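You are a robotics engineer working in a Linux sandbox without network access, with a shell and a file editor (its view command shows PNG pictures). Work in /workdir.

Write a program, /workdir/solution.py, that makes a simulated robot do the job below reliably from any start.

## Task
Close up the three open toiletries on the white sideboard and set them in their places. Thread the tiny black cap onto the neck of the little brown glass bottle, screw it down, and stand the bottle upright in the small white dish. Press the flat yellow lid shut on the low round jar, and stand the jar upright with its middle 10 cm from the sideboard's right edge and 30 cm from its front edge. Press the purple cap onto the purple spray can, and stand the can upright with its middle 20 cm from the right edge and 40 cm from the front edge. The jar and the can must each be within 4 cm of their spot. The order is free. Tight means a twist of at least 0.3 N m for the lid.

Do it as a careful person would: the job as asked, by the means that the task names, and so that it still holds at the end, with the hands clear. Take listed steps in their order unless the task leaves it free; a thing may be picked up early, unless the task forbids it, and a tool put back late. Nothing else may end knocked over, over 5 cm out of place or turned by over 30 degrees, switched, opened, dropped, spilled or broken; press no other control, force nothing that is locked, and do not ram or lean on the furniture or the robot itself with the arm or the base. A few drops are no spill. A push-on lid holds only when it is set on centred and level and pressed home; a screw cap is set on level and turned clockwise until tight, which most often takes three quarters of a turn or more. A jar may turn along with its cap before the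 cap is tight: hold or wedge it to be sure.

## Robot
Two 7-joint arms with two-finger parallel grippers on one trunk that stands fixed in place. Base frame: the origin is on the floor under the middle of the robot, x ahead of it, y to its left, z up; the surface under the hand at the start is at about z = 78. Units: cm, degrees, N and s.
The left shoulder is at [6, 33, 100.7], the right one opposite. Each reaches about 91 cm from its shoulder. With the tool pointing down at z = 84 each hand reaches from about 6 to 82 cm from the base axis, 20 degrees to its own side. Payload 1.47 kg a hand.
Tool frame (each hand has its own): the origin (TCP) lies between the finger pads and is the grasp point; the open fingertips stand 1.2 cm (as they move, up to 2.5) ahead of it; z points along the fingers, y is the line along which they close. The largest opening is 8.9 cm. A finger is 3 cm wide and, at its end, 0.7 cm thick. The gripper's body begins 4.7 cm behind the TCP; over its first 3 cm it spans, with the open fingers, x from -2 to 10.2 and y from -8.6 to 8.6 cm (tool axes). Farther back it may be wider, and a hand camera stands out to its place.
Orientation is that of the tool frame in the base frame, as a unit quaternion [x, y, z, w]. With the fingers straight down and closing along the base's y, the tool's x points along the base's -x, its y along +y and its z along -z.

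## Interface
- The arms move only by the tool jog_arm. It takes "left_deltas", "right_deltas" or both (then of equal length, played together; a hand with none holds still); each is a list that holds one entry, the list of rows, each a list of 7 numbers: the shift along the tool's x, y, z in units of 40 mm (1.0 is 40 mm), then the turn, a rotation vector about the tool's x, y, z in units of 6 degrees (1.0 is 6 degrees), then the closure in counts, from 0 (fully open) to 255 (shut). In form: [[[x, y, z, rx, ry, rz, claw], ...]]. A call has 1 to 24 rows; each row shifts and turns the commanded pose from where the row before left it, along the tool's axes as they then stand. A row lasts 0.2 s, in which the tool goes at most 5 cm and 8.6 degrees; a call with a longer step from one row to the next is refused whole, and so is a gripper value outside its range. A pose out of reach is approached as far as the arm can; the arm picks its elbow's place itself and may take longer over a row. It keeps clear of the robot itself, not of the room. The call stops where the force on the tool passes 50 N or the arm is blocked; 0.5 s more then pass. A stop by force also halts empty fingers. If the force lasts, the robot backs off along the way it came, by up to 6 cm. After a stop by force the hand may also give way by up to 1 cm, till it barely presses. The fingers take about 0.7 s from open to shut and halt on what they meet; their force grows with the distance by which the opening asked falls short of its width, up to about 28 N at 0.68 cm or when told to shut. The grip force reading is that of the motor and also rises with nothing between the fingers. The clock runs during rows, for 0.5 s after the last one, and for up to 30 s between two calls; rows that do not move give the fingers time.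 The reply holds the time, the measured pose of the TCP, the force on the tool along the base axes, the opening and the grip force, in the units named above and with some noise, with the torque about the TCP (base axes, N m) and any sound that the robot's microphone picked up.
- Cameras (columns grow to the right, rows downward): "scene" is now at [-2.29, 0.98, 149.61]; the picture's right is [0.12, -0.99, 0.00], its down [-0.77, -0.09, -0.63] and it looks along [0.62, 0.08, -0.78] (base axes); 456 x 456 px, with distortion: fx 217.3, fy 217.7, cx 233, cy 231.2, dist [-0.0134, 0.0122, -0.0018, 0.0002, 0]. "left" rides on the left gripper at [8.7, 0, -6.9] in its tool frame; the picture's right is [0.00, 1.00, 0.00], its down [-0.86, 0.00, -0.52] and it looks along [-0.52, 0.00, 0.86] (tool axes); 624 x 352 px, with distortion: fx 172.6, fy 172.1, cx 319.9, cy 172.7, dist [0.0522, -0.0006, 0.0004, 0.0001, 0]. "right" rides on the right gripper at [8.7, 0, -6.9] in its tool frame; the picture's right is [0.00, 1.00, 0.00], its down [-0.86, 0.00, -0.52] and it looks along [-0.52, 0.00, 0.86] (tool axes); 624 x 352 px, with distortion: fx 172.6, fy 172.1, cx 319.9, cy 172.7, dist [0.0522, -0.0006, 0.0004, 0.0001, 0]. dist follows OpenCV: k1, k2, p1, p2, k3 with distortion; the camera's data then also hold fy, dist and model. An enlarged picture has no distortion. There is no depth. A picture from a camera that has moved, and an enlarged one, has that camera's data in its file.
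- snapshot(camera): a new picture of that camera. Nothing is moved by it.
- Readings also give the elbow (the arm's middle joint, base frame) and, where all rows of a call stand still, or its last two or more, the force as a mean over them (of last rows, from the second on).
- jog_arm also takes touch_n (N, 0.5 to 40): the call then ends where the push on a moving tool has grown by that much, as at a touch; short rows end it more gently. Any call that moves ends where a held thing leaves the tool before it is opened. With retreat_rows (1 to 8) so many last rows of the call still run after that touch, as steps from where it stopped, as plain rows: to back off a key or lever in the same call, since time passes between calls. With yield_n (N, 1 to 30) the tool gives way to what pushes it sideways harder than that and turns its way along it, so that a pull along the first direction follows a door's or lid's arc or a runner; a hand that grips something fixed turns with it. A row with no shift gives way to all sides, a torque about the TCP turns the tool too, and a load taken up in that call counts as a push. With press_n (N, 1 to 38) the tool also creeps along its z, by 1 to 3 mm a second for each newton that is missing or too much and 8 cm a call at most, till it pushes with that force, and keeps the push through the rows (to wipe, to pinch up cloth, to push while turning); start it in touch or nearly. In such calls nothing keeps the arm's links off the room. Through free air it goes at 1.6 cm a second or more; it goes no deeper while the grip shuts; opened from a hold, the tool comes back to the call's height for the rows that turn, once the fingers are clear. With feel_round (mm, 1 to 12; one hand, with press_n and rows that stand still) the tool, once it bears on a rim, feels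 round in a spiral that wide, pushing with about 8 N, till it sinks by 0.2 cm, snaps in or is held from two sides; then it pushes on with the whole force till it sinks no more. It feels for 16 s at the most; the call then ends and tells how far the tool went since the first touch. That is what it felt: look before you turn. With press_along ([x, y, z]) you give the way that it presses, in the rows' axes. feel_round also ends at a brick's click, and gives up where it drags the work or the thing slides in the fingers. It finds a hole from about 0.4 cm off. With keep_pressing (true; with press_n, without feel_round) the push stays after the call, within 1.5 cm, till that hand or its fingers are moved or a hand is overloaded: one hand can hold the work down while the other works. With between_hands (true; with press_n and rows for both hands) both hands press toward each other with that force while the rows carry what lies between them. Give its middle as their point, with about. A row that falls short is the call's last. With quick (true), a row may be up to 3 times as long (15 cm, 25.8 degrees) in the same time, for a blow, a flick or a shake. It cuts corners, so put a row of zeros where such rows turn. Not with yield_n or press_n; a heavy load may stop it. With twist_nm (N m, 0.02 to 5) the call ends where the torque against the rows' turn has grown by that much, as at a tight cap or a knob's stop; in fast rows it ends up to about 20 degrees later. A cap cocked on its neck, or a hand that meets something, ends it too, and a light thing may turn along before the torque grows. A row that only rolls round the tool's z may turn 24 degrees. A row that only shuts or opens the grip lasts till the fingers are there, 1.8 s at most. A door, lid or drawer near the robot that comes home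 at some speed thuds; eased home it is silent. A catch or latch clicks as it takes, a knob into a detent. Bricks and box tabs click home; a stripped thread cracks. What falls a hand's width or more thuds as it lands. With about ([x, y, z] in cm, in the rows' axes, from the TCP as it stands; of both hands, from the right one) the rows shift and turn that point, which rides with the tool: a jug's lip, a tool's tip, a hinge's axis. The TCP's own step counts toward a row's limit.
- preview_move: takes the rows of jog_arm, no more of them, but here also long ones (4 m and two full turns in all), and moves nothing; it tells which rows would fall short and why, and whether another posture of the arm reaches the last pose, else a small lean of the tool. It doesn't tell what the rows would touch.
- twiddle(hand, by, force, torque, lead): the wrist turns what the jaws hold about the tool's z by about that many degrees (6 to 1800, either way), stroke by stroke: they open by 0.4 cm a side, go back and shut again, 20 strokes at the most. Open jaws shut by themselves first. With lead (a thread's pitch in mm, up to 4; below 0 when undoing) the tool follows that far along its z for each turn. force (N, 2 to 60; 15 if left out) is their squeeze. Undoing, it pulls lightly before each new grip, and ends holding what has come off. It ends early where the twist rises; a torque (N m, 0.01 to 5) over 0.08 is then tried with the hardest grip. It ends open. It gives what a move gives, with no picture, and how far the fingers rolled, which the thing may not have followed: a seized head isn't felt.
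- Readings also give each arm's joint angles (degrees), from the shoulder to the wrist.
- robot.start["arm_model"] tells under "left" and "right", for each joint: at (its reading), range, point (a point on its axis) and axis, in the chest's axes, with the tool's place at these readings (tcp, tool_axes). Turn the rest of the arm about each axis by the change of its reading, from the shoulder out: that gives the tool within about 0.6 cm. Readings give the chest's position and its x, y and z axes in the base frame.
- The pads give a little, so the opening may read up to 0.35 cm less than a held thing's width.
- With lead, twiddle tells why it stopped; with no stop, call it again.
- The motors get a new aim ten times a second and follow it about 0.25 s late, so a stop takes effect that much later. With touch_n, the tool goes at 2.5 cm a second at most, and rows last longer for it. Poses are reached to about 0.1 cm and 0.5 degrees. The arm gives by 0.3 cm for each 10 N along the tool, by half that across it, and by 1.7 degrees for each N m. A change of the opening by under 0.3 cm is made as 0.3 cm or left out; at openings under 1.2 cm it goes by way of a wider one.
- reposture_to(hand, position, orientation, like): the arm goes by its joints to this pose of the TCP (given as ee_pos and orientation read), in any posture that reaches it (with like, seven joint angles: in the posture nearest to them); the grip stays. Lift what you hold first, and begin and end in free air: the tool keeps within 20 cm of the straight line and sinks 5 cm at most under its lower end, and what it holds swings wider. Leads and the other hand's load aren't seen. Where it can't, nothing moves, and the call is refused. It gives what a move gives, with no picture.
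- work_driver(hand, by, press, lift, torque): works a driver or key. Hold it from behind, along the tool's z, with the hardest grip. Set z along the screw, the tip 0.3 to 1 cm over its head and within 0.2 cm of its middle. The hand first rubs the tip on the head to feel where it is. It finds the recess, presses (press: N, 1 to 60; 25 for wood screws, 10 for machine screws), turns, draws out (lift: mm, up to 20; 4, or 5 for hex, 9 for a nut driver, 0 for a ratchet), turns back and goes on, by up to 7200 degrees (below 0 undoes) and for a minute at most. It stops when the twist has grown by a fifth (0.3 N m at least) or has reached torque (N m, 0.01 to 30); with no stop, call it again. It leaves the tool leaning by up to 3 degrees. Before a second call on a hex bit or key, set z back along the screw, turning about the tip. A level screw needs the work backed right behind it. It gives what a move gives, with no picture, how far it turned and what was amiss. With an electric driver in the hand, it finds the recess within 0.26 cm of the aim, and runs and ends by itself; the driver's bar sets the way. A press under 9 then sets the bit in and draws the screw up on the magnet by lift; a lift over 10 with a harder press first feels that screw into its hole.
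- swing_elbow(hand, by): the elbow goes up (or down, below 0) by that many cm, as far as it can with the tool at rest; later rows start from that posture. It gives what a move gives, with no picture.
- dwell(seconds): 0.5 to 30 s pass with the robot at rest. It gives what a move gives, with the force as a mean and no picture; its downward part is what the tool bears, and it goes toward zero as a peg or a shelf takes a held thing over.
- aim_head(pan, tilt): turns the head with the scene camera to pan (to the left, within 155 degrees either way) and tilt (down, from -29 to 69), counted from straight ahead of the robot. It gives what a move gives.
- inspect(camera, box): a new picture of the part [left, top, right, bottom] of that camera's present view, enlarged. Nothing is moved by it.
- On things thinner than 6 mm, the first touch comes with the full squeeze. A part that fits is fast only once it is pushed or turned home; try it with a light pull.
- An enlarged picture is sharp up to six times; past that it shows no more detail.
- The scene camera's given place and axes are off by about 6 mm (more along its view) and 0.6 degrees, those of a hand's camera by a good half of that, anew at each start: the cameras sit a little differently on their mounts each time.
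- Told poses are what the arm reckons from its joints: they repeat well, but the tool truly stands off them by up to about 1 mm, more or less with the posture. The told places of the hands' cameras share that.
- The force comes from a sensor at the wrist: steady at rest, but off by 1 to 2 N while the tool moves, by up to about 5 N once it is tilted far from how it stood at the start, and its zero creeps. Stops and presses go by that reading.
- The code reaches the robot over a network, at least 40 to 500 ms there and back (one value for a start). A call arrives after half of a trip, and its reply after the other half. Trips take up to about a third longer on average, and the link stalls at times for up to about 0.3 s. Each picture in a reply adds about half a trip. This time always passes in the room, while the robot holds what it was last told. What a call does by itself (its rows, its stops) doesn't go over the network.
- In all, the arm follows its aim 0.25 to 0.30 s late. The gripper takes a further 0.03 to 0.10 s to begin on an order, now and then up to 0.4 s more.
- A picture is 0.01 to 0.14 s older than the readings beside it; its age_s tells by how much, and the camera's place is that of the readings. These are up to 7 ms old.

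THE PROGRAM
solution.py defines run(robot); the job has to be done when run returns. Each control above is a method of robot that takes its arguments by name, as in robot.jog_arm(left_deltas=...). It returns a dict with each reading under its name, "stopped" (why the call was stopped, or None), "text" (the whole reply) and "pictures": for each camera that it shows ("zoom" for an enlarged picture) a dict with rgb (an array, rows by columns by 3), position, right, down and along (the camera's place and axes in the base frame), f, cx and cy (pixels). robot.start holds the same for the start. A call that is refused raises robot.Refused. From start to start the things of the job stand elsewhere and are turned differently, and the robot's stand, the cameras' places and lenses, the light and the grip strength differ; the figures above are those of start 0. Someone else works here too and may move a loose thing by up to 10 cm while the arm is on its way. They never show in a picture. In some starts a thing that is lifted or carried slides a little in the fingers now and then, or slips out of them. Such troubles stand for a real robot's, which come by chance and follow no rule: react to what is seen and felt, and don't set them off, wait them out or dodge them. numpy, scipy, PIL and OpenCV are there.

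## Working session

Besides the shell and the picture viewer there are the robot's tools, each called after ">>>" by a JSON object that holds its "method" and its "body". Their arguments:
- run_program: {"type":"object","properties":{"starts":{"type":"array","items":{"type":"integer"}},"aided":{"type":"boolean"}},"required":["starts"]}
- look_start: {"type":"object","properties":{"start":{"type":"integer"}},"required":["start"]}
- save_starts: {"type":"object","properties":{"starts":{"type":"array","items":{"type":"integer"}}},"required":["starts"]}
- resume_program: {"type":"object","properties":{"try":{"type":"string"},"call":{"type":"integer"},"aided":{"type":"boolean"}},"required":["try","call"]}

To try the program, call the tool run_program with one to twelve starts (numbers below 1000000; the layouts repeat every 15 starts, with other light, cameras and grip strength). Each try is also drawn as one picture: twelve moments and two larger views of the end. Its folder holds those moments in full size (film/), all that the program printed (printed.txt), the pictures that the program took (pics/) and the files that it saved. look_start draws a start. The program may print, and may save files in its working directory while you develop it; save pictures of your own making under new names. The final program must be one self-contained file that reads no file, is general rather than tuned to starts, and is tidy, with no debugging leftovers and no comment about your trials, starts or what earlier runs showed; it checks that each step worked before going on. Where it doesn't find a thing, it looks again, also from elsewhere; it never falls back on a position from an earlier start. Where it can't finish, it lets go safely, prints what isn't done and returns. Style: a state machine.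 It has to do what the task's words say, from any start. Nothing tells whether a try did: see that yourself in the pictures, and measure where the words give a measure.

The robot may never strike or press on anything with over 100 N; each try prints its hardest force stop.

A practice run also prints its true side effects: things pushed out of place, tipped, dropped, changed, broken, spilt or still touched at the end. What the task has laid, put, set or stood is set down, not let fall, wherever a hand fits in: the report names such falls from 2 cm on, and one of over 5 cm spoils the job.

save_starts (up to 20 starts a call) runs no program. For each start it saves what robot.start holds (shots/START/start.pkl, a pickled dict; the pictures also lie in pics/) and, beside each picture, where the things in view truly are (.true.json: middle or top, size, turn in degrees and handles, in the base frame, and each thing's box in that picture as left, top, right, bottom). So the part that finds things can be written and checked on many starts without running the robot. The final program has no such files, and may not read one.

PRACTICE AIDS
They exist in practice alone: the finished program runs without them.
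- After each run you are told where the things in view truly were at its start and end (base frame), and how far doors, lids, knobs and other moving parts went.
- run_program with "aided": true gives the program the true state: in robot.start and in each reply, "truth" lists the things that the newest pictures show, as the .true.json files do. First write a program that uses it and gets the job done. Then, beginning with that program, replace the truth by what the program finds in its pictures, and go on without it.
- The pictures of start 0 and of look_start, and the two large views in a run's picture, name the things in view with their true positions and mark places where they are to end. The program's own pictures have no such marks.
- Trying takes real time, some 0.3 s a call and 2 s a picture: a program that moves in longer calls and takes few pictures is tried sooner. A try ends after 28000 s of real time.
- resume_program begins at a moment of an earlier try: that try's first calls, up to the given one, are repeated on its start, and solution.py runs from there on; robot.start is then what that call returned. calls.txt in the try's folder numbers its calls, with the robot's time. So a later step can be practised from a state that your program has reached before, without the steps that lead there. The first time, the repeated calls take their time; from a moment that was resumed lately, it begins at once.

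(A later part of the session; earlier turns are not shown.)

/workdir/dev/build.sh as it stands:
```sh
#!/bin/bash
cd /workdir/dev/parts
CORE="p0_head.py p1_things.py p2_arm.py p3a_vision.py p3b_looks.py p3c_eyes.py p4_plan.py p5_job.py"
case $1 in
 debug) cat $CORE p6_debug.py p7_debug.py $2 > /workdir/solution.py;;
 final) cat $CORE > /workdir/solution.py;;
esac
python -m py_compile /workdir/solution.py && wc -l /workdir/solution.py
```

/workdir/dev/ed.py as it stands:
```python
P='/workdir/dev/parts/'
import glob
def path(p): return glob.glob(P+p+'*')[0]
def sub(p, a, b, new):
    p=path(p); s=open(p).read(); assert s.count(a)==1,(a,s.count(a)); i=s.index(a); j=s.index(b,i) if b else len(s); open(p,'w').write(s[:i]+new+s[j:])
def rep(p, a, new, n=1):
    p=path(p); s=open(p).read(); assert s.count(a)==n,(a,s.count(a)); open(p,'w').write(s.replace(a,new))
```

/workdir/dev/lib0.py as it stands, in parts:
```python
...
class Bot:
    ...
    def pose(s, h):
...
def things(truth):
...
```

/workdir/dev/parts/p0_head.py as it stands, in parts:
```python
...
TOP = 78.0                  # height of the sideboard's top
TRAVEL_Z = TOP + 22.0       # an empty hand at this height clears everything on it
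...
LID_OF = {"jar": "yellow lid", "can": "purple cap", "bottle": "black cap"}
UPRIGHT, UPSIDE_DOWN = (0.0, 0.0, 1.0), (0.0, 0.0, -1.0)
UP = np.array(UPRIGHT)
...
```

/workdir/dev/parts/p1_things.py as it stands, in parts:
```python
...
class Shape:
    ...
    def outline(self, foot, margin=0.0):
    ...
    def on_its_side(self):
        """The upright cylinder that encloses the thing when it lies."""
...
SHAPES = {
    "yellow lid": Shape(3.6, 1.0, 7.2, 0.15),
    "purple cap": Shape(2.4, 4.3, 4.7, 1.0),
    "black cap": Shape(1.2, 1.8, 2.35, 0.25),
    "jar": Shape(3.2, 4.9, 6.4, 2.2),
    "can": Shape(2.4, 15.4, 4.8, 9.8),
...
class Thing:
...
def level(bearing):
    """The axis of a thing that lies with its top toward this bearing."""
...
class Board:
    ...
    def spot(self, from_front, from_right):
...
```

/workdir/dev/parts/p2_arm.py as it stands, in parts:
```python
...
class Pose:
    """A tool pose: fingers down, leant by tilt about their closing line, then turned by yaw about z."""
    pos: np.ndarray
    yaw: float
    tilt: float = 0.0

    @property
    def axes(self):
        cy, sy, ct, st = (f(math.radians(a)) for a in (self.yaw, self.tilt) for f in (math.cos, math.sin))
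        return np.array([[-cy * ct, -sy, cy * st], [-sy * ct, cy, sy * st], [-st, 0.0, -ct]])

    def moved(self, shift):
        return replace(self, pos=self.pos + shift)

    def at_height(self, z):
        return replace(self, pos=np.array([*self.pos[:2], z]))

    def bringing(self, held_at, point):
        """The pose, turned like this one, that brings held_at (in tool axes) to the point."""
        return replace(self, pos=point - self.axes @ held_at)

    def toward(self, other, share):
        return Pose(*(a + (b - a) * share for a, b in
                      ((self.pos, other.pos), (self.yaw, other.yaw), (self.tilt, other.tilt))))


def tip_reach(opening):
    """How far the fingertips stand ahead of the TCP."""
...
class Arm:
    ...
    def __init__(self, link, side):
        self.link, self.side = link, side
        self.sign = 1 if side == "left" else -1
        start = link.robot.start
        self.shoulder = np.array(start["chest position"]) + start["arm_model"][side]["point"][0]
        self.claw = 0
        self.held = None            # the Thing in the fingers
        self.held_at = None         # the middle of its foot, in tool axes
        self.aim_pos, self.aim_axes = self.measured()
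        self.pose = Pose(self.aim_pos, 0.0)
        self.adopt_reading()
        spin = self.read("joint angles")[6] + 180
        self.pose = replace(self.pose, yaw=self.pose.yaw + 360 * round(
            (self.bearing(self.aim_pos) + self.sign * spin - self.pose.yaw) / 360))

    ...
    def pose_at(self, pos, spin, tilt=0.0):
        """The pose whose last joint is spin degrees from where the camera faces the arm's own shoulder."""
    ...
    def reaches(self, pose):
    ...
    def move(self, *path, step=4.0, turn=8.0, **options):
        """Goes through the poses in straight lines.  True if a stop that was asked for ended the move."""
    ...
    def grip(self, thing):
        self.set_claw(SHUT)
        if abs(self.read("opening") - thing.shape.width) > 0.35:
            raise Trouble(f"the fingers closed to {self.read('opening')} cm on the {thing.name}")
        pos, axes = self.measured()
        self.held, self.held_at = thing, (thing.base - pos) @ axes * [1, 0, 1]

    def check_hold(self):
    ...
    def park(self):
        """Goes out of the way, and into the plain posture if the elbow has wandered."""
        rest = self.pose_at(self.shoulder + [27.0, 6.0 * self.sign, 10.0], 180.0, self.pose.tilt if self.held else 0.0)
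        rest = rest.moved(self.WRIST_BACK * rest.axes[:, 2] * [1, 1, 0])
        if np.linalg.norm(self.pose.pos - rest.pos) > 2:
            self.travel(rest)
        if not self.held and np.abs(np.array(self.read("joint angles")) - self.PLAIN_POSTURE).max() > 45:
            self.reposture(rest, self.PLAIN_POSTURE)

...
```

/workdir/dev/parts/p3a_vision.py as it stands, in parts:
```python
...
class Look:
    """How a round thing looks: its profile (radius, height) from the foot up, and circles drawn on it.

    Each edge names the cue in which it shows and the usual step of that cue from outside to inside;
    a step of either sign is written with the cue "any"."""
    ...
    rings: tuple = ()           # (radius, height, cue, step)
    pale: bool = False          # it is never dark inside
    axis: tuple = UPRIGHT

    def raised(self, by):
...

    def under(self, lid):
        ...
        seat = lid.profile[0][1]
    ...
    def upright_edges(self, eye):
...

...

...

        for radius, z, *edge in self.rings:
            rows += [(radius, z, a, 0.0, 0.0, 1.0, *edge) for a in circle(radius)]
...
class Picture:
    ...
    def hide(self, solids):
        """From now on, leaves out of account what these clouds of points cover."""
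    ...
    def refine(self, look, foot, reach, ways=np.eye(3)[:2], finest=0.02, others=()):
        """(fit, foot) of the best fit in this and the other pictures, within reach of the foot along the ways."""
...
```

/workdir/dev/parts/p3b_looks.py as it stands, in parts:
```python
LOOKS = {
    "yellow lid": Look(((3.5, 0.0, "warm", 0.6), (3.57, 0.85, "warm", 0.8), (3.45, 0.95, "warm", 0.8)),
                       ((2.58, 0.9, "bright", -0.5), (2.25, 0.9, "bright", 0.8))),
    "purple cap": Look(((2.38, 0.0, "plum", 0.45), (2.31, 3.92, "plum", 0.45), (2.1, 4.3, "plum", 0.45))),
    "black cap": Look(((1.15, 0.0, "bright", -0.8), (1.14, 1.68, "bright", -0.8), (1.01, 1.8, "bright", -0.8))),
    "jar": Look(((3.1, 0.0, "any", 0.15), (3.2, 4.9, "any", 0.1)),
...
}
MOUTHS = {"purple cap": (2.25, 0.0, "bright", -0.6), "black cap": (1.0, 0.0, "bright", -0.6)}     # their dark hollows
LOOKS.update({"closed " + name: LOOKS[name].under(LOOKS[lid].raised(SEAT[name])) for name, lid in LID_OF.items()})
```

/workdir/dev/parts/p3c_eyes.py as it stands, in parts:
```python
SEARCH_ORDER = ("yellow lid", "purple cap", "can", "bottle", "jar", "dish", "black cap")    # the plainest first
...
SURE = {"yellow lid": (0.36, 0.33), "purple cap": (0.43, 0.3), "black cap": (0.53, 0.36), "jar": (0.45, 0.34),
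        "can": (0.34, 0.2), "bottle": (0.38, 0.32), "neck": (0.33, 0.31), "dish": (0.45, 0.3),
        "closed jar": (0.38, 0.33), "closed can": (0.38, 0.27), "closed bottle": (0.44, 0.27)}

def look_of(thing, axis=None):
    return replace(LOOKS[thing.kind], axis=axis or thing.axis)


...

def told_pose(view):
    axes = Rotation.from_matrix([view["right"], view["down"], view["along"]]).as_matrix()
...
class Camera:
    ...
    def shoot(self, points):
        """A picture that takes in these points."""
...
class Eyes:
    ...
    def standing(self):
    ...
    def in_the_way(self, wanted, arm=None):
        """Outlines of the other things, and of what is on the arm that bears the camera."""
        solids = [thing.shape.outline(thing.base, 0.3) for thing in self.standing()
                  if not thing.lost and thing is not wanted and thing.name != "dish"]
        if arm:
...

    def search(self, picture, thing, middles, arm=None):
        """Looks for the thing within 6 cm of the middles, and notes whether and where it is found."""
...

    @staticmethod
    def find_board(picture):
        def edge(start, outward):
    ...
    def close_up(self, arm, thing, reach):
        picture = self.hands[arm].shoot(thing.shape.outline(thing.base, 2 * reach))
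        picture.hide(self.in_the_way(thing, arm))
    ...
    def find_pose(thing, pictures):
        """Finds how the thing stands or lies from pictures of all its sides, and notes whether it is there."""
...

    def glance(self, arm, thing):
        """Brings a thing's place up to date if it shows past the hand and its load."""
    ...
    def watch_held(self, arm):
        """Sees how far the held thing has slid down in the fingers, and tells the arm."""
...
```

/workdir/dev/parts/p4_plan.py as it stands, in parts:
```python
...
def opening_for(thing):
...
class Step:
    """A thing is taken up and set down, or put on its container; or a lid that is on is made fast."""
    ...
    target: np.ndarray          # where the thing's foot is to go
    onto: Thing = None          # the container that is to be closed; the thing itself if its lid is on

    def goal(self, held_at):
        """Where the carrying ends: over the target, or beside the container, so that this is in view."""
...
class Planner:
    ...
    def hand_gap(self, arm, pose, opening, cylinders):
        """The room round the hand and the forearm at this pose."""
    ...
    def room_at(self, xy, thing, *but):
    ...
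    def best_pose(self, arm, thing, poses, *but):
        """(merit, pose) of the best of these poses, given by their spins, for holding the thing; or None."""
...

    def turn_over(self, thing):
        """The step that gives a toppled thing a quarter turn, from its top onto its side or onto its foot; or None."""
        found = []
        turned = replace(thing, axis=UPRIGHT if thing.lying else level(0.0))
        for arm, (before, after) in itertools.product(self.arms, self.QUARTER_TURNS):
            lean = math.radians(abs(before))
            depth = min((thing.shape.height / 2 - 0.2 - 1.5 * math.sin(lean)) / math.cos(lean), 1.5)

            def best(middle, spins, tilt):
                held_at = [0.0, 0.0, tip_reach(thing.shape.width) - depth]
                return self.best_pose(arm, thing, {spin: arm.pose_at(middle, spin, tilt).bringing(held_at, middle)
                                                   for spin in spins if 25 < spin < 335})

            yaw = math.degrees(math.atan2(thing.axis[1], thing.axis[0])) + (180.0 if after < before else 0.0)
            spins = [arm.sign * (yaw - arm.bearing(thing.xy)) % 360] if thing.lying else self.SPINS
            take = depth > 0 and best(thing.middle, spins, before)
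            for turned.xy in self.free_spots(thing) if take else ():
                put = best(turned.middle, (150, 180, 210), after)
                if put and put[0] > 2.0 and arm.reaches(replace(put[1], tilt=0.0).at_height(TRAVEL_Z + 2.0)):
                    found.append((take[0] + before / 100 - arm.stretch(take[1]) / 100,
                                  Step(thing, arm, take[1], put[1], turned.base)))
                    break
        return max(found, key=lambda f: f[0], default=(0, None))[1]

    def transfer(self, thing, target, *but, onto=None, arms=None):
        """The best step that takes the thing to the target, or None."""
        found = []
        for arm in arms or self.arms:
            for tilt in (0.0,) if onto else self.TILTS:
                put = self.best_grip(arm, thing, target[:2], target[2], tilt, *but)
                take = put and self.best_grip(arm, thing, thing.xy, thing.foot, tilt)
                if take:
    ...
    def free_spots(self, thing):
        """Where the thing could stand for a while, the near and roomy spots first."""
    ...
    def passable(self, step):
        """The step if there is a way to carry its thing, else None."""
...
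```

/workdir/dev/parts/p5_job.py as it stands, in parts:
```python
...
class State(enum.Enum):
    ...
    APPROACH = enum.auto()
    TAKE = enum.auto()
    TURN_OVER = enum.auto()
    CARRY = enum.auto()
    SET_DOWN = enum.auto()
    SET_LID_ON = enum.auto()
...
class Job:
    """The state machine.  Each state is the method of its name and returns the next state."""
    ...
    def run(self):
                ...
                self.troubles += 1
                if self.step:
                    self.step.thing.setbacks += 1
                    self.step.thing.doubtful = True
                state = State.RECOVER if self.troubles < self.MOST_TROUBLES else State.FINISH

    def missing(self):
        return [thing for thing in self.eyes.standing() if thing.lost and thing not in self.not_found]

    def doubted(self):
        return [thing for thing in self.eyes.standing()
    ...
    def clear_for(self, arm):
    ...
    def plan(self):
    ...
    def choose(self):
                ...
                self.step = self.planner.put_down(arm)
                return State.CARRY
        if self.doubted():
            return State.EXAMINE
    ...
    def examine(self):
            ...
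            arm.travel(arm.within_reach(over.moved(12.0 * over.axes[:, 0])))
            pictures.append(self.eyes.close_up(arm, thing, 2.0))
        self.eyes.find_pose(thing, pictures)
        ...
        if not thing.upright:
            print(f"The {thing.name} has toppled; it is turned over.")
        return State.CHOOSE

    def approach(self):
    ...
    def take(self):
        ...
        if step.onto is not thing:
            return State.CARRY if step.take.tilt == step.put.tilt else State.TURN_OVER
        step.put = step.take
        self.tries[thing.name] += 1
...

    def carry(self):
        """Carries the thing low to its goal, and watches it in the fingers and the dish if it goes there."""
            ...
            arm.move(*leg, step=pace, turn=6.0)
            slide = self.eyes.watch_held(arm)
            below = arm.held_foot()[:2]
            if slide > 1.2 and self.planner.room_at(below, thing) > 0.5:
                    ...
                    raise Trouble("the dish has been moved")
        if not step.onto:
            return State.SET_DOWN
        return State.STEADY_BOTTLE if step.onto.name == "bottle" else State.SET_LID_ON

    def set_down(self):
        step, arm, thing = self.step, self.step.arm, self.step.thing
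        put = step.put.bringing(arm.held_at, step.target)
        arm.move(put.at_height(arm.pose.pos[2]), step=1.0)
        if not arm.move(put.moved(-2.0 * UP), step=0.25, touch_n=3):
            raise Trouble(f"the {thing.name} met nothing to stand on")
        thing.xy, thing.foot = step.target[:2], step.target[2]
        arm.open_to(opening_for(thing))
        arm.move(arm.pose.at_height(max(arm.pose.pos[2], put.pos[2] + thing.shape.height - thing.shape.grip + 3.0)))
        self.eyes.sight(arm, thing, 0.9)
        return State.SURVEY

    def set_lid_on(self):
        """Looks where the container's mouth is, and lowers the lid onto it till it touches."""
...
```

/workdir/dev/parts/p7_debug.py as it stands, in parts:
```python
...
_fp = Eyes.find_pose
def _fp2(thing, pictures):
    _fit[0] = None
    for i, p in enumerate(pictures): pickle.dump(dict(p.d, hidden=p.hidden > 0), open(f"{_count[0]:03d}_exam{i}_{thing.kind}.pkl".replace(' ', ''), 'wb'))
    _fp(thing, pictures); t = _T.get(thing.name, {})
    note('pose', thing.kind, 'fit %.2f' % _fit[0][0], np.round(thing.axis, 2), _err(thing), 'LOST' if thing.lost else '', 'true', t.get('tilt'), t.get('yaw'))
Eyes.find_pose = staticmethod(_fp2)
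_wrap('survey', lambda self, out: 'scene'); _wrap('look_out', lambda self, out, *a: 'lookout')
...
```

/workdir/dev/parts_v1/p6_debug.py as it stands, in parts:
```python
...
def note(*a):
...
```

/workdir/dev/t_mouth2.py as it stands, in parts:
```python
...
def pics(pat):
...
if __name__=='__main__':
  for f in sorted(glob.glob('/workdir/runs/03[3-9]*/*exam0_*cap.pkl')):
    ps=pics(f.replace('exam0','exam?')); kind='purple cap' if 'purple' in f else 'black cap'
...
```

```bash
cd /workdir/dev; cat > e12.py <<'E'
from ed import *
sub('p3b','MOUTHS = ','LOOKS.update(','')
rep('p3b','''(2.1, 4.3, "plum", 0.45))),''','''(2.1, 4.3, "plum", 0.45)),
                       mouth=((2.25, 0.0, "bright", -0.6),)),''')
rep('p3b','''(1.01, 1.8, "bright", -0.8))),''','''(1.01, 1.8, "bright", -0.8)),
                      mouth=((0.93, 0.0, "bright", -0.5),)),''')
rep('p3a','''    pale: bool = False  ''','''    mouth: tuple = ()           # rings that show from below only
    pale: bool = False  ''')
rep('p3a','for radius, z, *edge in self.rings:','for radius, z, *edge in self.rings + (self.mouth if eye[2] < 0 else ()):')
sub('p3c','def look_of(thing','def told_pose','''def look_of(thing):
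    return replace(LOOKS[thing.kind], axis=thing.axis)


def best_fit(variants, pictures, feet, reach):
    """(fit, variant) of the variant of a thing that fits the pictures best, put where it does."""
    fit, foot, variant = max(((*pictures[0].refine(look_of(variant), foot, reach, finest=0.08, others=pictures[1:]),
                               variant) for variant in variants for foot in feet), key=lambda found: found[0])
    return fit, replace(variant, xy=foot[:2])


''')
rep('p3c','''if not thing.lost and thing is not wanted and thing.name != "dish"]''','''if not (thing.lost or thing.doubtful or thing is wanted or thing.name == "dish")]''')
sub('p3c','    def search(self','    @staticmethod\n    def find_board','''    def variants(self, thing):
        """All ways in which the thing may stand or lie; of a container, also with the lid where that is in doubt."""
        shape = SHAPES[thing.kind]
        axes = [UPRIGHT, UPSIDE_DOWN] if LOOKS[thing.kind].mouth else [UPRIGHT]
        axes += [level(bearing) for bearing in range(0, 360, 15) if shape.height > shape.radius]
        lid = self.things.get(LID_OF.get(thing.name))
        may_be_closed = thing.closed or lid in self.standing() and lid.doubtful
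        return [replace(thing, axis=axis, closed=closed) for closed in {False, may_be_closed} for axis in axes]

    def search(self, picture, thing, middles, arm=None):
        """Looks for the thing within 6 cm of the middles, and notes whether and where it is found."""
        picture.hide(self.in_the_way(thing, arm))
        feet = [np.array([*xy, thing.foot]) for xy in middles]
        fit, found = best_fit([thing], [picture], feet, 6.0)
        if fit < SURE[found.kind][0] and thing.doubtful:
            fit, found = best_fit(self.variants(thing), [picture], feet, 6.0)
        if fit >= SURE[found.kind][0] and (thing.lost or np.linalg.norm(found.xy - thing.xy) > 1.3):
            thing.xy, thing.axis = found.xy, found.axis
        thing.lost = fit < SURE[found.kind][0]

    def survey(self):
        """Brings all things up to date from the head's camera."""
        self.overview = picture = self.head.shoot(self.IN_FRONT)
        self.board = self.find_board(picture)
        everywhere = [self.board.spot(a, b) for a in range(7, 60, 12) for b in range(7, 90, 12)]
        for thing in self.standing():
            if not thing.lost:
                self.search(picture, thing, [thing.xy])
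        for thing in self.standing():
            if thing.lost:
                self.search(picture, thing, everywhere)

''')
sub('p3c','    @staticmethod\n    def find_pose','    def glance(','''    def find_pose(self, thing, pictures):
        """Finds out from pictures of all its sides whether the thing is there, how it lies, and if its lid is on."""
        fit, found = best_fit(self.variants(thing), pictures, [thing.base], 3.0)
        if found.lying:
            turned = [replace(found, axis=level(found.bearing + turn)) for turn in np.arange(-9, 10, 1.5)]
            fit, found = best_fit(turned, pictures, [found.base], 0.45)
        thing.lost = thing.doubtful = fit < SURE[found.kind][1]
        if thing.lost:
            return
        if found.closed != thing.closed:
            lid = self.things[LID_OF[thing.name]]
            lid.xy, lid.axis, lid.lost, lid.doubtful, thing.fast = found.xy, UPRIGHT, True, True, False
        thing.xy, thing.axis, thing.closed = found.xy, found.axis, found.closed

''')
rep('p3c','''        picture = self.hands[arm].shoot(thing.shape.outline(thing.base, 2 * reach))''','''        picture = self.hands[arm].shoot(thing.shape.outline(thing.base, 2 * reach))''')
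rep('p1','''    @property
    def shape(self):''','''    @property
    def bearing(self):
        """Where the top of a lying thing points."""
        return math.degrees(math.atan2(self.axis[1], self.axis[0]))

    @property
    def shape(self):''')
# arm
rep('p2','''        self.held_at = None         # the middle of its foot, in tool axes
''','''        self.held_at = None         # the middle of its foot, in tool axes,
        self.held_tilt = 0.0        # and the tilt at which that foot is level
''')
rep('p2','''        self.held, self.held_at = thing, (thing.base - pos) @ axes * [1, 0, 1]
''','''        self.held, self.held_at, self.held_tilt = thing, (thing.base - pos) @ axes * [1, 0, 1], self.pose.tilt
''')
rep('p2','180.0, self.pose.tilt if self.held else 0.0)','180.0, self.held_tilt if self.held else 0.0)')
# planner
rep('p4','''    onto: Thing = None          # the container that is to be closed; the thing itself if its lid is on
''','''    onto: Thing = None          # the container that is to be closed; the thing itself if its lid is on
    turn_to: float = None       # the tilt to which the hand turns a toppled thing before it sets it down
''')
sub('p4','    def turn_over(self','    def transfer(','''    def turn_over(self, thing):
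        """The step that gives a toppled thing a quarter turn, from its top onto its side or onto its foot; or None."""
        found = []
        for arm, tilts in itertools.product(self.arms, self.QUARTER_TURNS):
            lean = math.radians(abs(tilts[0]))
            depth = min((thing.shape.height / 2 - 0.2 - 1.5 * math.sin(lean)) / math.cos(lean), 1.5)
            held_at = np.array([0.0, 0.0, tip_reach(thing.shape.width) - depth])
            yaw = thing.bearing + (180.0 if tilts[1] < tilts[0] else 0.0)
            spins = [arm.sign * (yaw - arm.bearing(thing.xy)) % 360] if thing.lying else self.SPINS
            poses = {spin: arm.pose_at(thing.middle, spin, tilts[0]).bringing(held_at, thing.middle)
                     for spin in spins if 25 < spin < 335 and depth > 0}
            take = self.best_pose(arm, thing, poses)
            step = take and self.turning_step(arm, thing, take[1], held_at, tilts)
            if step:
                found.append((take[0] + tilts[0] / 100 - abs(step.put.yaw - step.take.yaw) / 200, step))
        return max(found, key=lambda f: f[0], default=(0, None))[1]

    def turning_step(self, arm, thing, take, held_at, tilts):
        """The step that carries the thing to a spot with room for the hand to swing between the tilts, or None."""
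        cylinders = self.cylinders(thing)
        for xy, spin in itertools.product(self.free_spots(thing), (180, 150, 210)):
            middle = np.array([*xy, thing.middle[2]])
            swing = [arm.pose_at(middle, spin, tilt).bringing(held_at, middle) for tilt in np.linspace(*tilts, 4)]
            if all(arm.reaches(pose) and arm.reaches(pose.at_height(TRAVEL_Z))
                   and self.hand_gap(arm, pose, opening_for(thing), cylinders) > 2.0 for pose in swing):
                step = self.passable(Step(thing, arm, take, swing[0], np.array([*xy, TOP]), turn_to=tilts[1]))
                if step:
                    return step
        return None

''')
# job
rep('p5','''                if self.step:
                    self.step.thing.setbacks += 1
                    self.step.thing.doubtful = True
''','''                if self.step:
                    self.step.thing.setbacks += 1
                    self.step.thing.doubtful = (self.step.onto or self.step.thing).doubtful = True
''')
rep('p5','''        return [thing for thing in self.eyes.standing()
                if thing.doubtful and not thing.lost and thing.setbacks < self.MOST_SETBACKS]
''','''        """The things that need a close look, containers first."""
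        return [thing for thing in sorted(self.eyes.standing(), key=lambda thing: thing.name not in LID_OF)
                if thing.doubtful and not thing.lost and thing.setbacks < self.MOST_SETBACKS]
''')
rep('p5','''            return State.CARRY if step.take.tilt == step.put.tilt else State.TURN_OVER
''','''            return State.CARRY
''')
sub('p5','    def turn_over(self','    def carry(self','')
rep('p5','''            slide = self.eyes.watch_held(arm)
''','''            slide = thing.upright and self.eyes.watch_held(arm)
''')
rep('p5','''        if not step.onto:
            return State.SET_DOWN
        return State.STEADY_BOTTLE if step.onto.name == "bottle" else State.SET_LID_ON
''','''        if not step.onto:
            return State.SET_DOWN if step.turn_to is None else State.TURN_OVER
        return State.STEADY_BOTTLE if step.onto.name == "bottle" else State.SET_LID_ON

    def turn_over(self):
        """Gives the thing a quarter turn about its middle, just clear of the sideboard."""
        step, arm, thing = self.step, self.step.arm, self.step.thing
        middle = arm.held_at + thing.shape.height / 2 * UP @ step.put.axes
        pivot = step.target + (SHAPES[thing.kind].on_its_side().radius + 1.0) * UP
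        swing = [replace(step.put, tilt=tilt) for tilt in np.linspace(step.put.tilt, step.turn_to, 7)]
        arm.move(*(pose.bringing(middle, pivot) for pose in swing), step=2.0)
        step.put, arm.held_tilt = swing[-1], step.turn_to
        thing.axis = UPRIGHT if thing.lying else level(step.put.yaw + (180.0 if step.turn_to < 0 else 0.0))
        thing.doubtful = True
        arm.held_at = middle - thing.shape.height / 2 * UP @ step.put.axes
        return State.SET_DOWN
''')
rep('p5','''    TAKE = enum.auto()
    TURN_OVER = enum.auto()
    CARRY = enum.auto()
''','''    TAKE = enum.auto()
    CARRY = enum.auto()
    TURN_OVER = enum.auto()
''')
rep('p5','''            print(f"The {thing.name} has toppled; it is turned over.")
        return State.CHOOSE
''','''            print(f"The {thing.name} has toppled.")
        return State.SURVEY if self.missing() else State.CHOOSE
''')
rep('p5','pictures.append(self.eyes.close_up(arm, thing, 2.0))','pictures.append(self.eyes.close_up(arm, thing, 1.5 + SHAPES[thing.kind].height / 5))')
rep('p7','def _fp2(thing, pictures):','def _fp2(self, thing, pictures):')
rep('p7','_fp(thing, pictures);','_fp(self, thing, pictures);')
rep('p7','staticmethod(_fp2)','_fp2')
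E
python e12.py; ./build.sh debug
cat > t_pose.py <<'E'
from t_mouth2 import *
for f in sorted(sum((glob.glob('/workdir/runs/'+a+'/*exam0_*.pkl') for a in sys.argv[1:]),[])):
    ps=pics(f.replace('exam0','exam?')); k=os.path.basename(f)[:-4].split('_')[-1].replace('closed','')
    name=[n for n in SEARCH_ORDER if n.replace(' ','')==k][0]
    th=Thing(**{k:v for k,v in ps[0].d['things'][name].items()}); t=ps[0].d['truth'][name]
    shape=SHAPES[name]
    axes=[UPRIGHT,UPSIDE_DOWN] if LOOKS[name].mouth else [UPRIGHT]
    axes+=[level(b) for b in range(0,360,15) if shape.height>shape.radius]
    res=sorted((best_fit([replace(th,axis=a,closed=c)],ps,[th.base],3.0) for a in axes for c in ((False,True) if name in LID_OF else (False,))),key=lambda r:-r[0])
    fit,b=res[0]; seen=[]; out=[]
    for fit,v in res:
        key=(v.closed,'up' if v.upright else 'down' if not v.lying else 'lie' if not b.lying or np.dot(v.axis,b.axis)>0 else 'rev')
        if key not in seen: seen.append(key); out.append('%s%s %.2f'%('C-' if key[0] else '',key[1],fit))
    lid=ps[0].d['truth'].get(LID_OF.get(name)); on=lid and np.linalg.norm(np.subtract(lid['centre'],t['centre']))<8 and lid['centre'][2]>81.5
    print(f[14:].replace('exam0_','').ljust(38),'true',t['tilt'],'closed' if on else '','|',' '.join(out),(b.xy-t['centre'][:2]).round(1))
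E
python t_pose.py 033*
```

```text
1668 /workdir/solution.py
033_start14/081_purplecap.pkl          true 90  | lie 0.46 rev 0.30 up 0.17 down 0.17 [0.1 0.1]
033_start14/121_purplecap.pkl          true 180  | down 0.51 lie 0.28 up 0.27 [0.1 0.1]
033_start14/133_purplecap.pkl          true 180  | down 0.50 lie 0.28 up 0.26 [0.1 0.1]
033_start14/201_closedbottle.pkl       true 0  | up 0.45 C-up 0.30 lie 0.14 C-lie 0.14 [ 0. -0.]
033_start14/225_can.pkl                true 0  | up 0.37 C-up 0.28 lie 0.12 C-lie 0.10 [0.  0.2]
033_start14/284_bottle.pkl             true 90  | C-lie 0.30 lie 0.30 rev 0.20 C-rev 0.17 C-up 0.12 up 0.10 [-0.3  0.2]
033_start14/296_blackcap.pkl           true 90  | lie 0.48 rev 0.39 up 0.25 down 0.19 [-0.  0.]
033_start14/318_can.pkl                true 0  | up 0.31 C-up 0.27 lie 0.12 C-lie 0.09 [0.  0.1]
```

```bash
cd /workdir/dev; cat > e13.py <<'E'
from ed import *
sub('p3c','    def variants(self','    def search(self','''    def variants(self, thing):
        """All ways in which the thing may stand or lie; a container may also have lost or caught its lid."""
        shape = SHAPES[thing.kind]
        axes = [UPRIGHT, UPSIDE_DOWN] if LOOKS[thing.kind].mouth else [UPRIGHT]
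        axes += [level(bearing) for bearing in range(0, 360, 15) if shape.height > shape.radius]
        variants = [replace(thing, axis=axis) for axis in axes]
        lid = self.things.get(LID_OF.get(thing.name))
        if thing.closed or lid in self.standing() and lid.doubtful:
            variants.append(replace(thing, axis=UPRIGHT, closed=not thing.closed))
        return variants

''')
E
python e13.py
cat > parts/i5.py <<'E'
# experiment: topple things on purpose, and let the program put them right
_todo = [("black cap", "lay"), ("black cap", "invert"), ("purple cap", "lay"), ("purple cap", "invert"), ("all", "doubt")]
_seen = set()
_ch = Job.choose
Job.MOST_STEPS = 100
def _ch2(self):
    self.plan()
    if any(a.held for a in self.arms) or self.doubted(): return _ch(self)
    for n in LID_OF:
        if self.things[n].fast and n not in _seen:
            _seen.add(n); _todo.append((n, "doubt"))
            if n != "jar": _todo.append((n, "fell"))
    while _todo:
        name, how = _todo.pop(0)
        if how == "doubt":
            for t in self.things.values(): t.doubtful = name in (t.name, "all")
            return _ch(self)
        thing = self.things[name]
        if thing.lost: continue
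        if how == "fell":
            step = None
            for xy in self.planner.free_spots(thing):
                if self.planner.room_at(xy, thing) > 4.9 and np.min(np.linalg.norm(self.planner.cylinders(thing)[:, :2] - xy, axis=1)) > 14 and 45 < xy[0] < 62:
                    step = self.planner.passable(self.planner.transfer(thing, [*xy, TOP]))
                    if step and step.take.tilt == 0: step.turn_to = -50.0; break
                    step = None
        else:
            if how == "invert":
                if not thing.lying: continue
                thing.axis = level(thing.bearing + 180)
            step = self.planner.turn_over(thing)
        self.step = step
        note('TOPPLE', name, how, step and (step.arm.side, step.take, step.put))
        if step:
            self.clear_for(step.arm); return State.APPROACH
    return _ch(self)
Job.choose = _ch2
E
./build.sh debug i5.py
```

```text
1707 /workdir/solution.py
```

>>> {"method": "run_program", "body": {"starts": [3,5], "aided": true}}

```text
start 3: the program ran to its end; ended at 1064 s after 497 calls; force stops 0; side effects: hair spray tipped; picture: runs/034_start3/film.png
truly, at the start (base frame, cm): oil dropper bottle middle [61.0, 6.1, 82.0], turned -155.0 degrees; trinket dish middle [77.3, -4.3, 79.2], turned 4.0 degrees; body butter jar middle [62.5, -17.6, 80.5], turned -180.0 degrees; white sideboard top top [73.0, 40.0, 78.0], turned -90.0 degrees; hair spray can middle [52.3, 24.2, 85.7], turned 50.0 degrees; lid middle [51.0, 15.0, 80.1], turned -90.0 degrees; lid middle [51.0, -15.0, 78.5], turned -90.0 degrees; lid middle [52.0, 0.0, 78.9], turned -90.0 degrees
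truly, at the end (base frame, cm): oil dropper bottle middle [61.0, 6.1, 82.0], turned -155.0 degrees; trinket dish middle [77.3, -4.3, 79.2], turned 4.0 degrees; body butter jar middle [62.5, -17.6, 80.5], turned -180.0 degrees; white sideboard top top [73.0, 40.0, 78.0], turned -90.0 degrees; hair spray can middle [52.2, 26.7, 80.4], turned 80.0 degrees; lid middle [45.6, 27.9, 80.4], turned -100.0 degrees; lid middle [48.7, 1.0, 79.2], turned -110.0 degrees; hairbrush middle [77.4, 29.0, 79.6], turned 1.0 degrees; sideboard top drawer middle [59.2, 40.2, 64.0], slid to 0.0 (shut 0.0, open 40.0); hair clump middle [84.6, 29.2, 81.4]; hairbrush middle [76.3, 43.6, 79.6], turned 9.0 degrees; hair clump middle [83.5, 44.8, 81.6]
truly, parts that move: sideboard right door turns from 0 (shut) to 88 (open) degrees: 0 at the start, 0 to 0 on the way, 0 at the end; sideboard top drawer slides from 0 (shut) to 400 (open) mm: 0 at the start, 0 to 0 on the way, 0 at the end; sideboard middle drawer slides from 0 (shut) to 400 (open) mm: 0 at the start, 0 to 0 on the way, 0 at the end
SET_DOWN: the black cap is not where it was expected
The black cap has toppled.
CARRY: the right arm did not get there: it fell short
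SURVEY: the right arm did not get there: it fell short
SURVEY: the right arm did not get there: it fell short
SURVEY: the right arm did not get there: it fell short
SURVEY: the right arm did not get there: it fell short
SURVEY: the right arm did not get there: it fell short
SURVEY: the right arm did not get there: it fell short
SURVEY: the right arm did not get there: it fell short
SURVEY: the right arm did not get there: it fell short
SURVEY: the right arm did not get there: it fell short
SURVEY: the right arm did not get there: it fell short
SURVEY: the right arm did not get there: it fell short
SURVEY: the right arm did not get there: it fell short
SET_DOWN: the black cap is not where it was expected
The purple cap has toppled.
The purple cap has toppled.
The purple cap has toppled.
The purple cap has toppled.
SET_DOWN: the can is not where it was expected
The can has toppled.
TAKE: the hand met something on its way down to the can
SURVEY: the right arm did not get there: it fell short
SURVEY: the right arm did not get there: it fell short
SURVEY: the right arm did not get there: it fell short
SURVEY: the right arm did not get there: it fell short
SURVEY: the right arm did not get there: it fell short
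SURVEY: the right arm did not get there: it fell short
SURVEY: the right arm did not get there: it fell short
SURVEY: the right arm did not get there: it fell short
SURVEY: the right arm did not get there: it fell short
SURVEY: the right arm did not get there: it fell short
SURVEY: the right arm did not get there: it fell short
SURVEY: the right arm did not get there: it fell short
SURVEY: the right arm did not get there: it fell short
FINISH: the right arm did not get there: it fell short
Not done: the jar is not in its place.
Not done: the can is not in its place.
Not done: the black cap is not fast on the bottle.
Not done: the bottle is not in its place.

start 5: the program ran to its end; ended at 1142 s after 525 calls; force stops 0; side effects: none; picture: runs/034_start5/film.png
truly, at the start (base frame, cm): oil dropper bottle middle [59.6, 20.3, 82.0], turned 152.0 degrees; trinket dish middle [73.0, 17.8, 79.2], turned 7.0 degrees; body butter jar middle [47.2, -12.9, 80.5], turned -19.0 degrees; white sideboard top top [58.0, 45.0, 78.0], turned -90.0 degrees; hair spray can middle [43.9, 10.1, 85.7], turned 106.0 degrees; lid middle [36.0, -10.0, 78.5], turned -90.0 degrees; lid middle [36.0, 20.0, 80.1], turned -90.0 degrees; lid middle [37.0, 5.0, 78.9], turned -90.0 degrees
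truly, at the end (base frame, cm): oil dropper bottle middle [73.2, 17.8, 82.8], turned 36.0 degrees; trinket dish middle [73.0, 17.8, 79.2], turned 7.0 degrees; body butter jar middle [54.8, -19.7, 80.5], turned -29.0 degrees; white sideboard top top [58.0, 45.0, 78.0], turned -90.0 degrees; hair spray can middle [64.6, -9.6, 85.7], turned 128.0 degrees; lid middle [54.8, -19.7, 82.8], turned -112.0 degrees; tail comb middle [29.5, -57.0, 75.9], turned -82.0 degrees
truly, parts that move: sideboard right door turns from 0 (shut) to 88 (open) degrees: 0 at the start, 0 to 0 on the way, 0 at the end; sideboard top drawer slides from 0 (shut) to 400 (open) mm: 0 at the start, 0 to 0 on the way, 0 at the end; sideboard middle drawer slides from 0 (shut) to 400 (open) mm: 0 at the start, 0 to 0 on the way, 0 at the end
SET_DOWN: the can is not where it was expected
The can has toppled.
TAKE: the hand met something on its way down to the can
The can has toppled.
EXAMINE: the left arm did not get there: it fell short
SET_DOWN: the bottle is not where it was expected
The bottle has toppled.
All three are closed and stand in their places.
```

```bash
cd /workdir; for r in 034_start3 034_start5; do echo == $r; grep -E "^@ (TOPPLE|pose|TROUBLE|STATE (turn_over|look_around))" runs/$r/log.txt | uniq | sed -e 's/array//g; s/\([0-9]\.[0-9]\)[0-9][0-9][0-9]*/\1/g' | cut -c1-200; done
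```

```text
== 034_start3
@ TOPPLE black cap lay ('left', Pose(pos=([51.7, -0.9, 81.1]), yaw=69.4, tilt=25.0), Pose(pos=([49.2,  0.3, 81.1]), yaw=142.9, tilt=np.float64(25.0)))
@ STATE turn_over 152.8 ('black cap', 'left', 25.0, [48.4, 1.0, 78.0], 'h 2.86', 'turned 0')
@ TROUBLE the black cap is not where it was expected
@ pose black cap fit 0.35 [ 0.8 -0.6  0. ] [ 0.17 -0.  ] LOST true 90 53.0
@ STATE look_around 190.8 
@ pose black cap fit 0.34 [ 0.8 -0.6  0. ] [0.24 0.15] LOST true 90 53.0
@ STATE look_around 218.4 
@ pose black cap fit 0.36 [ 0.8 -0.6  0. ] [0.24 0.15] LOST true 90 53.0
@ STATE look_around 245.3 
@ pose black cap fit 0.35 [ 0.8 -0.6  0. ] [0.24 0.15] LOST true 90 53.0
@ STATE look_around 272.2 
@ pose black cap fit 0.36 [ 0.81 -0.59  0.  ] [0.24 0.22]  true 90 53.0
@ TOPPLE black cap invert ('right', Pose(pos=([48.2,  2.0, 81.1]), yaw=-36.0, tilt=25.0), Pose(pos=([49.3, -1.9, 81.1]), yaw=-173.8, tilt=np.float64(25.0)))
@ TROUBLE the right arm did not get there: it fell short
@ TROUBLE the black cap is not where it was expected
@ TOPPLE purple cap lay ('left', Pose(pos=([51.2, 14.7, 80.9]), yaw=113.3, tilt=25.0), Pose(pos=([48.5,  9.6 , 80.9]), yaw=121.4, tilt=np.float64(25.0)))
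@ STATE turn_over 410.1 ('purple cap', 'left', 25.0, [48.4, 10.0, 78.0], 'h 3.11', 'turned 0')
@ pose purple cap fit 0.45 [-0.52  0.85  0.  ] [0.11 0.12]  true 90 -149.0
@ TOPPLE purple cap invert ('left', Pose(pos=([47.4,  9.0, 81.1 ]), yaw=121.5, tilt=25.0), Pose(pos=([48.5 ,  9.6, 81.1 ]), yaw=121.4, tilt=np.float64(25.0)))
@ STATE turn_over 471.6 ('purple cap', 'left', 25.0, [48.4, 10.0, 78.0], 'h 3.07', 'turned 0')
@ pose purple cap fit 0.49 [ 0.  0. -1.] [0.11 0.05]  true 180 179.0
@ pose can fit 0.36 [0. 0. 1.] [0.18 0.04]  true 0 50.0
@ pose bottle fit 0.49 [0. 0. 1.] [0.18 0.06]  true 0 -155.0
@ pose jar fit 0.58 [0. 0. 1.] [0.01 0.06]  true 0 -180.0
@ pose yellow lid fit 0.57 [0. 0. 1.] [0.03 0.02]  true 0 -90.0
@ pose purple cap fit 0.47 [ 0.  0. -1.] [0.11 0.12]  true 180 179.0
@ pose dish fit 0.47 [0. 0. 1.] [0.07 0.11]  true 0 4.0
@ STATE turn_over 717.3 ('purple cap', 'left', 25.0, [48.4, 10.0, 78.0], 'h 3.16', 'turned 0')
@ pose purple cap fit 0.45 [ 0.52 -0.85  0.  ] [0.13 0.04]  true 90 -148.0
@ STATE turn_over 777.9 ('purple cap', 'left', 25.0, [48.4, 10.0, 78.0], 'h 3.14', 'turned 0')
@ pose purple cap fit 0.45 [0. 0. 1.] [0.13 0.03]  true 0 -109.0
@ pose closed can fit 0.44 [0. 0. 1.] [0.07 0.06]  true 0 50.0
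@ TOPPLE can fell ('left', Pose(pos=([52.3, 24.2, 91.1]), yaw=169.3, tilt=0.0), Pose(pos=([51.3, 24.9, 91.1]), yaw=169.9, tilt=0.0))
@ STATE turn_over 913.2 ('closed can', 'left', 0.0, [51.3, 25.0, 78.0], 'h 2.74', 'turned 0')
@ TROUBLE the can is not where it was expected
@ pose closed can fit 0.48 [-0.98  0.18  0.  ] [-0.38  0.17]  true 90 80.0
@ pose closed jar fit 0.58 [0. 0. 1.] [0.04 0.08]  true 0 -180.0
@ TROUBLE the hand met something on its way down to the can
@ TROUBLE the right arm did not get there: it fell short
== 034_start5
@ TOPPLE black cap lay None
@ TOPPLE purple cap lay None
@ pose can fit 0.36 [0. 0. 1.] [0.07 0.  ]  true 0 106.0
@ pose bottle fit 0.46 [0. 0. 1.] [ 0.13 -0.01]  true 0 152.0
@ pose jar fit 0.58 [0. 0. 1.] [0.11 0.05]  true 0 -19.0
@ pose yellow lid fit 0.59 [0. 0. 1.] [0.06 0.02]  true 0 -90.0
@ pose purple cap fit 0.47 [0. 0. 1.] [0.11 0.02]  true 0 -90.0
@ pose dish fit 0.38 [0. 0. 1.] [0.22 0.07]  true 0 7.0
@ pose black cap fit 0.59 [0. 0. 1.] [0.13 0.02]  true 0 -90.0
@ pose closed can fit 0.44 [0. 0. 1.] [ 0.13 -0.01]  true 0 106.0
@ TOPPLE can fell ('left', Pose(pos=([44.0, 10.1, 91.1]), yaw=149.0, tilt=0.0), Pose(pos=([45.4, 18.1, 91.1]), yaw=159.4, tilt=0.0))
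@ STATE turn_over 431.1 ('closed can', 'left', 0.0, [45.5, 18.2, 78.0], 'h 2.99', 'turned 0')
@ TROUBLE the can is not where it was expected
@ pose closed can fit 0.40 [-0.92  0.38  0.  ] [-0.39  0.3 ]  true 90 -113.0
@ pose closed jar fit 0.57 [0. 0. 1.] [0.16 0.02]  true 0 -19.0
@ TROUBLE the hand met something on its way down to the can
@ pose closed can fit 0.45 [-0.92  0.38  0.  ] [-0.43  0.24]  true 90 -112.0
@ STATE turn_over 654.7 ('closed can', 'right', 25.0, [51.6, 0.2, 78.0], 'h 3.14', 'turned 0')
@ TROUBLE the left arm did not get there: it fell short
@ pose closed can fit 0.45 [0. 0. 1.] [0.06 0.  ]  true 0 142.0
@ pose closed bottle fit 0.48 [0. 0. 1.] [0.16 0.07]  true 0 134.0
@ TOPPLE bottle fell ('left', Pose(pos=([45.6,  9.2, 83.2]), yaw=149.1, tilt=0.0), Pose(pos=([45.5,  9.1, 83.2]), yaw=148.9, tilt=0.0))
@ STATE turn_over 966.5 ('closed bottle', 'left', 0.0, [45.5, 9.2, 78.0], 'h 2.89', 'turned 262')
@ TROUBLE the bottle is not where it was expected
@ pose closed bottle fit 0.34 [-0.87  0.5   0.  ] [-0.02  0.23]  true 96 47.0
@ STATE turn_over 1058.3 ('closed bottle', 'right', 25.0, [42.5, 9.2, 78.0], 'h 2.93', 'turned 262')
@ pose closed bottle fit 0.46 [0. 0. 1.] [0.18 0.05]  true 0 46.0
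```

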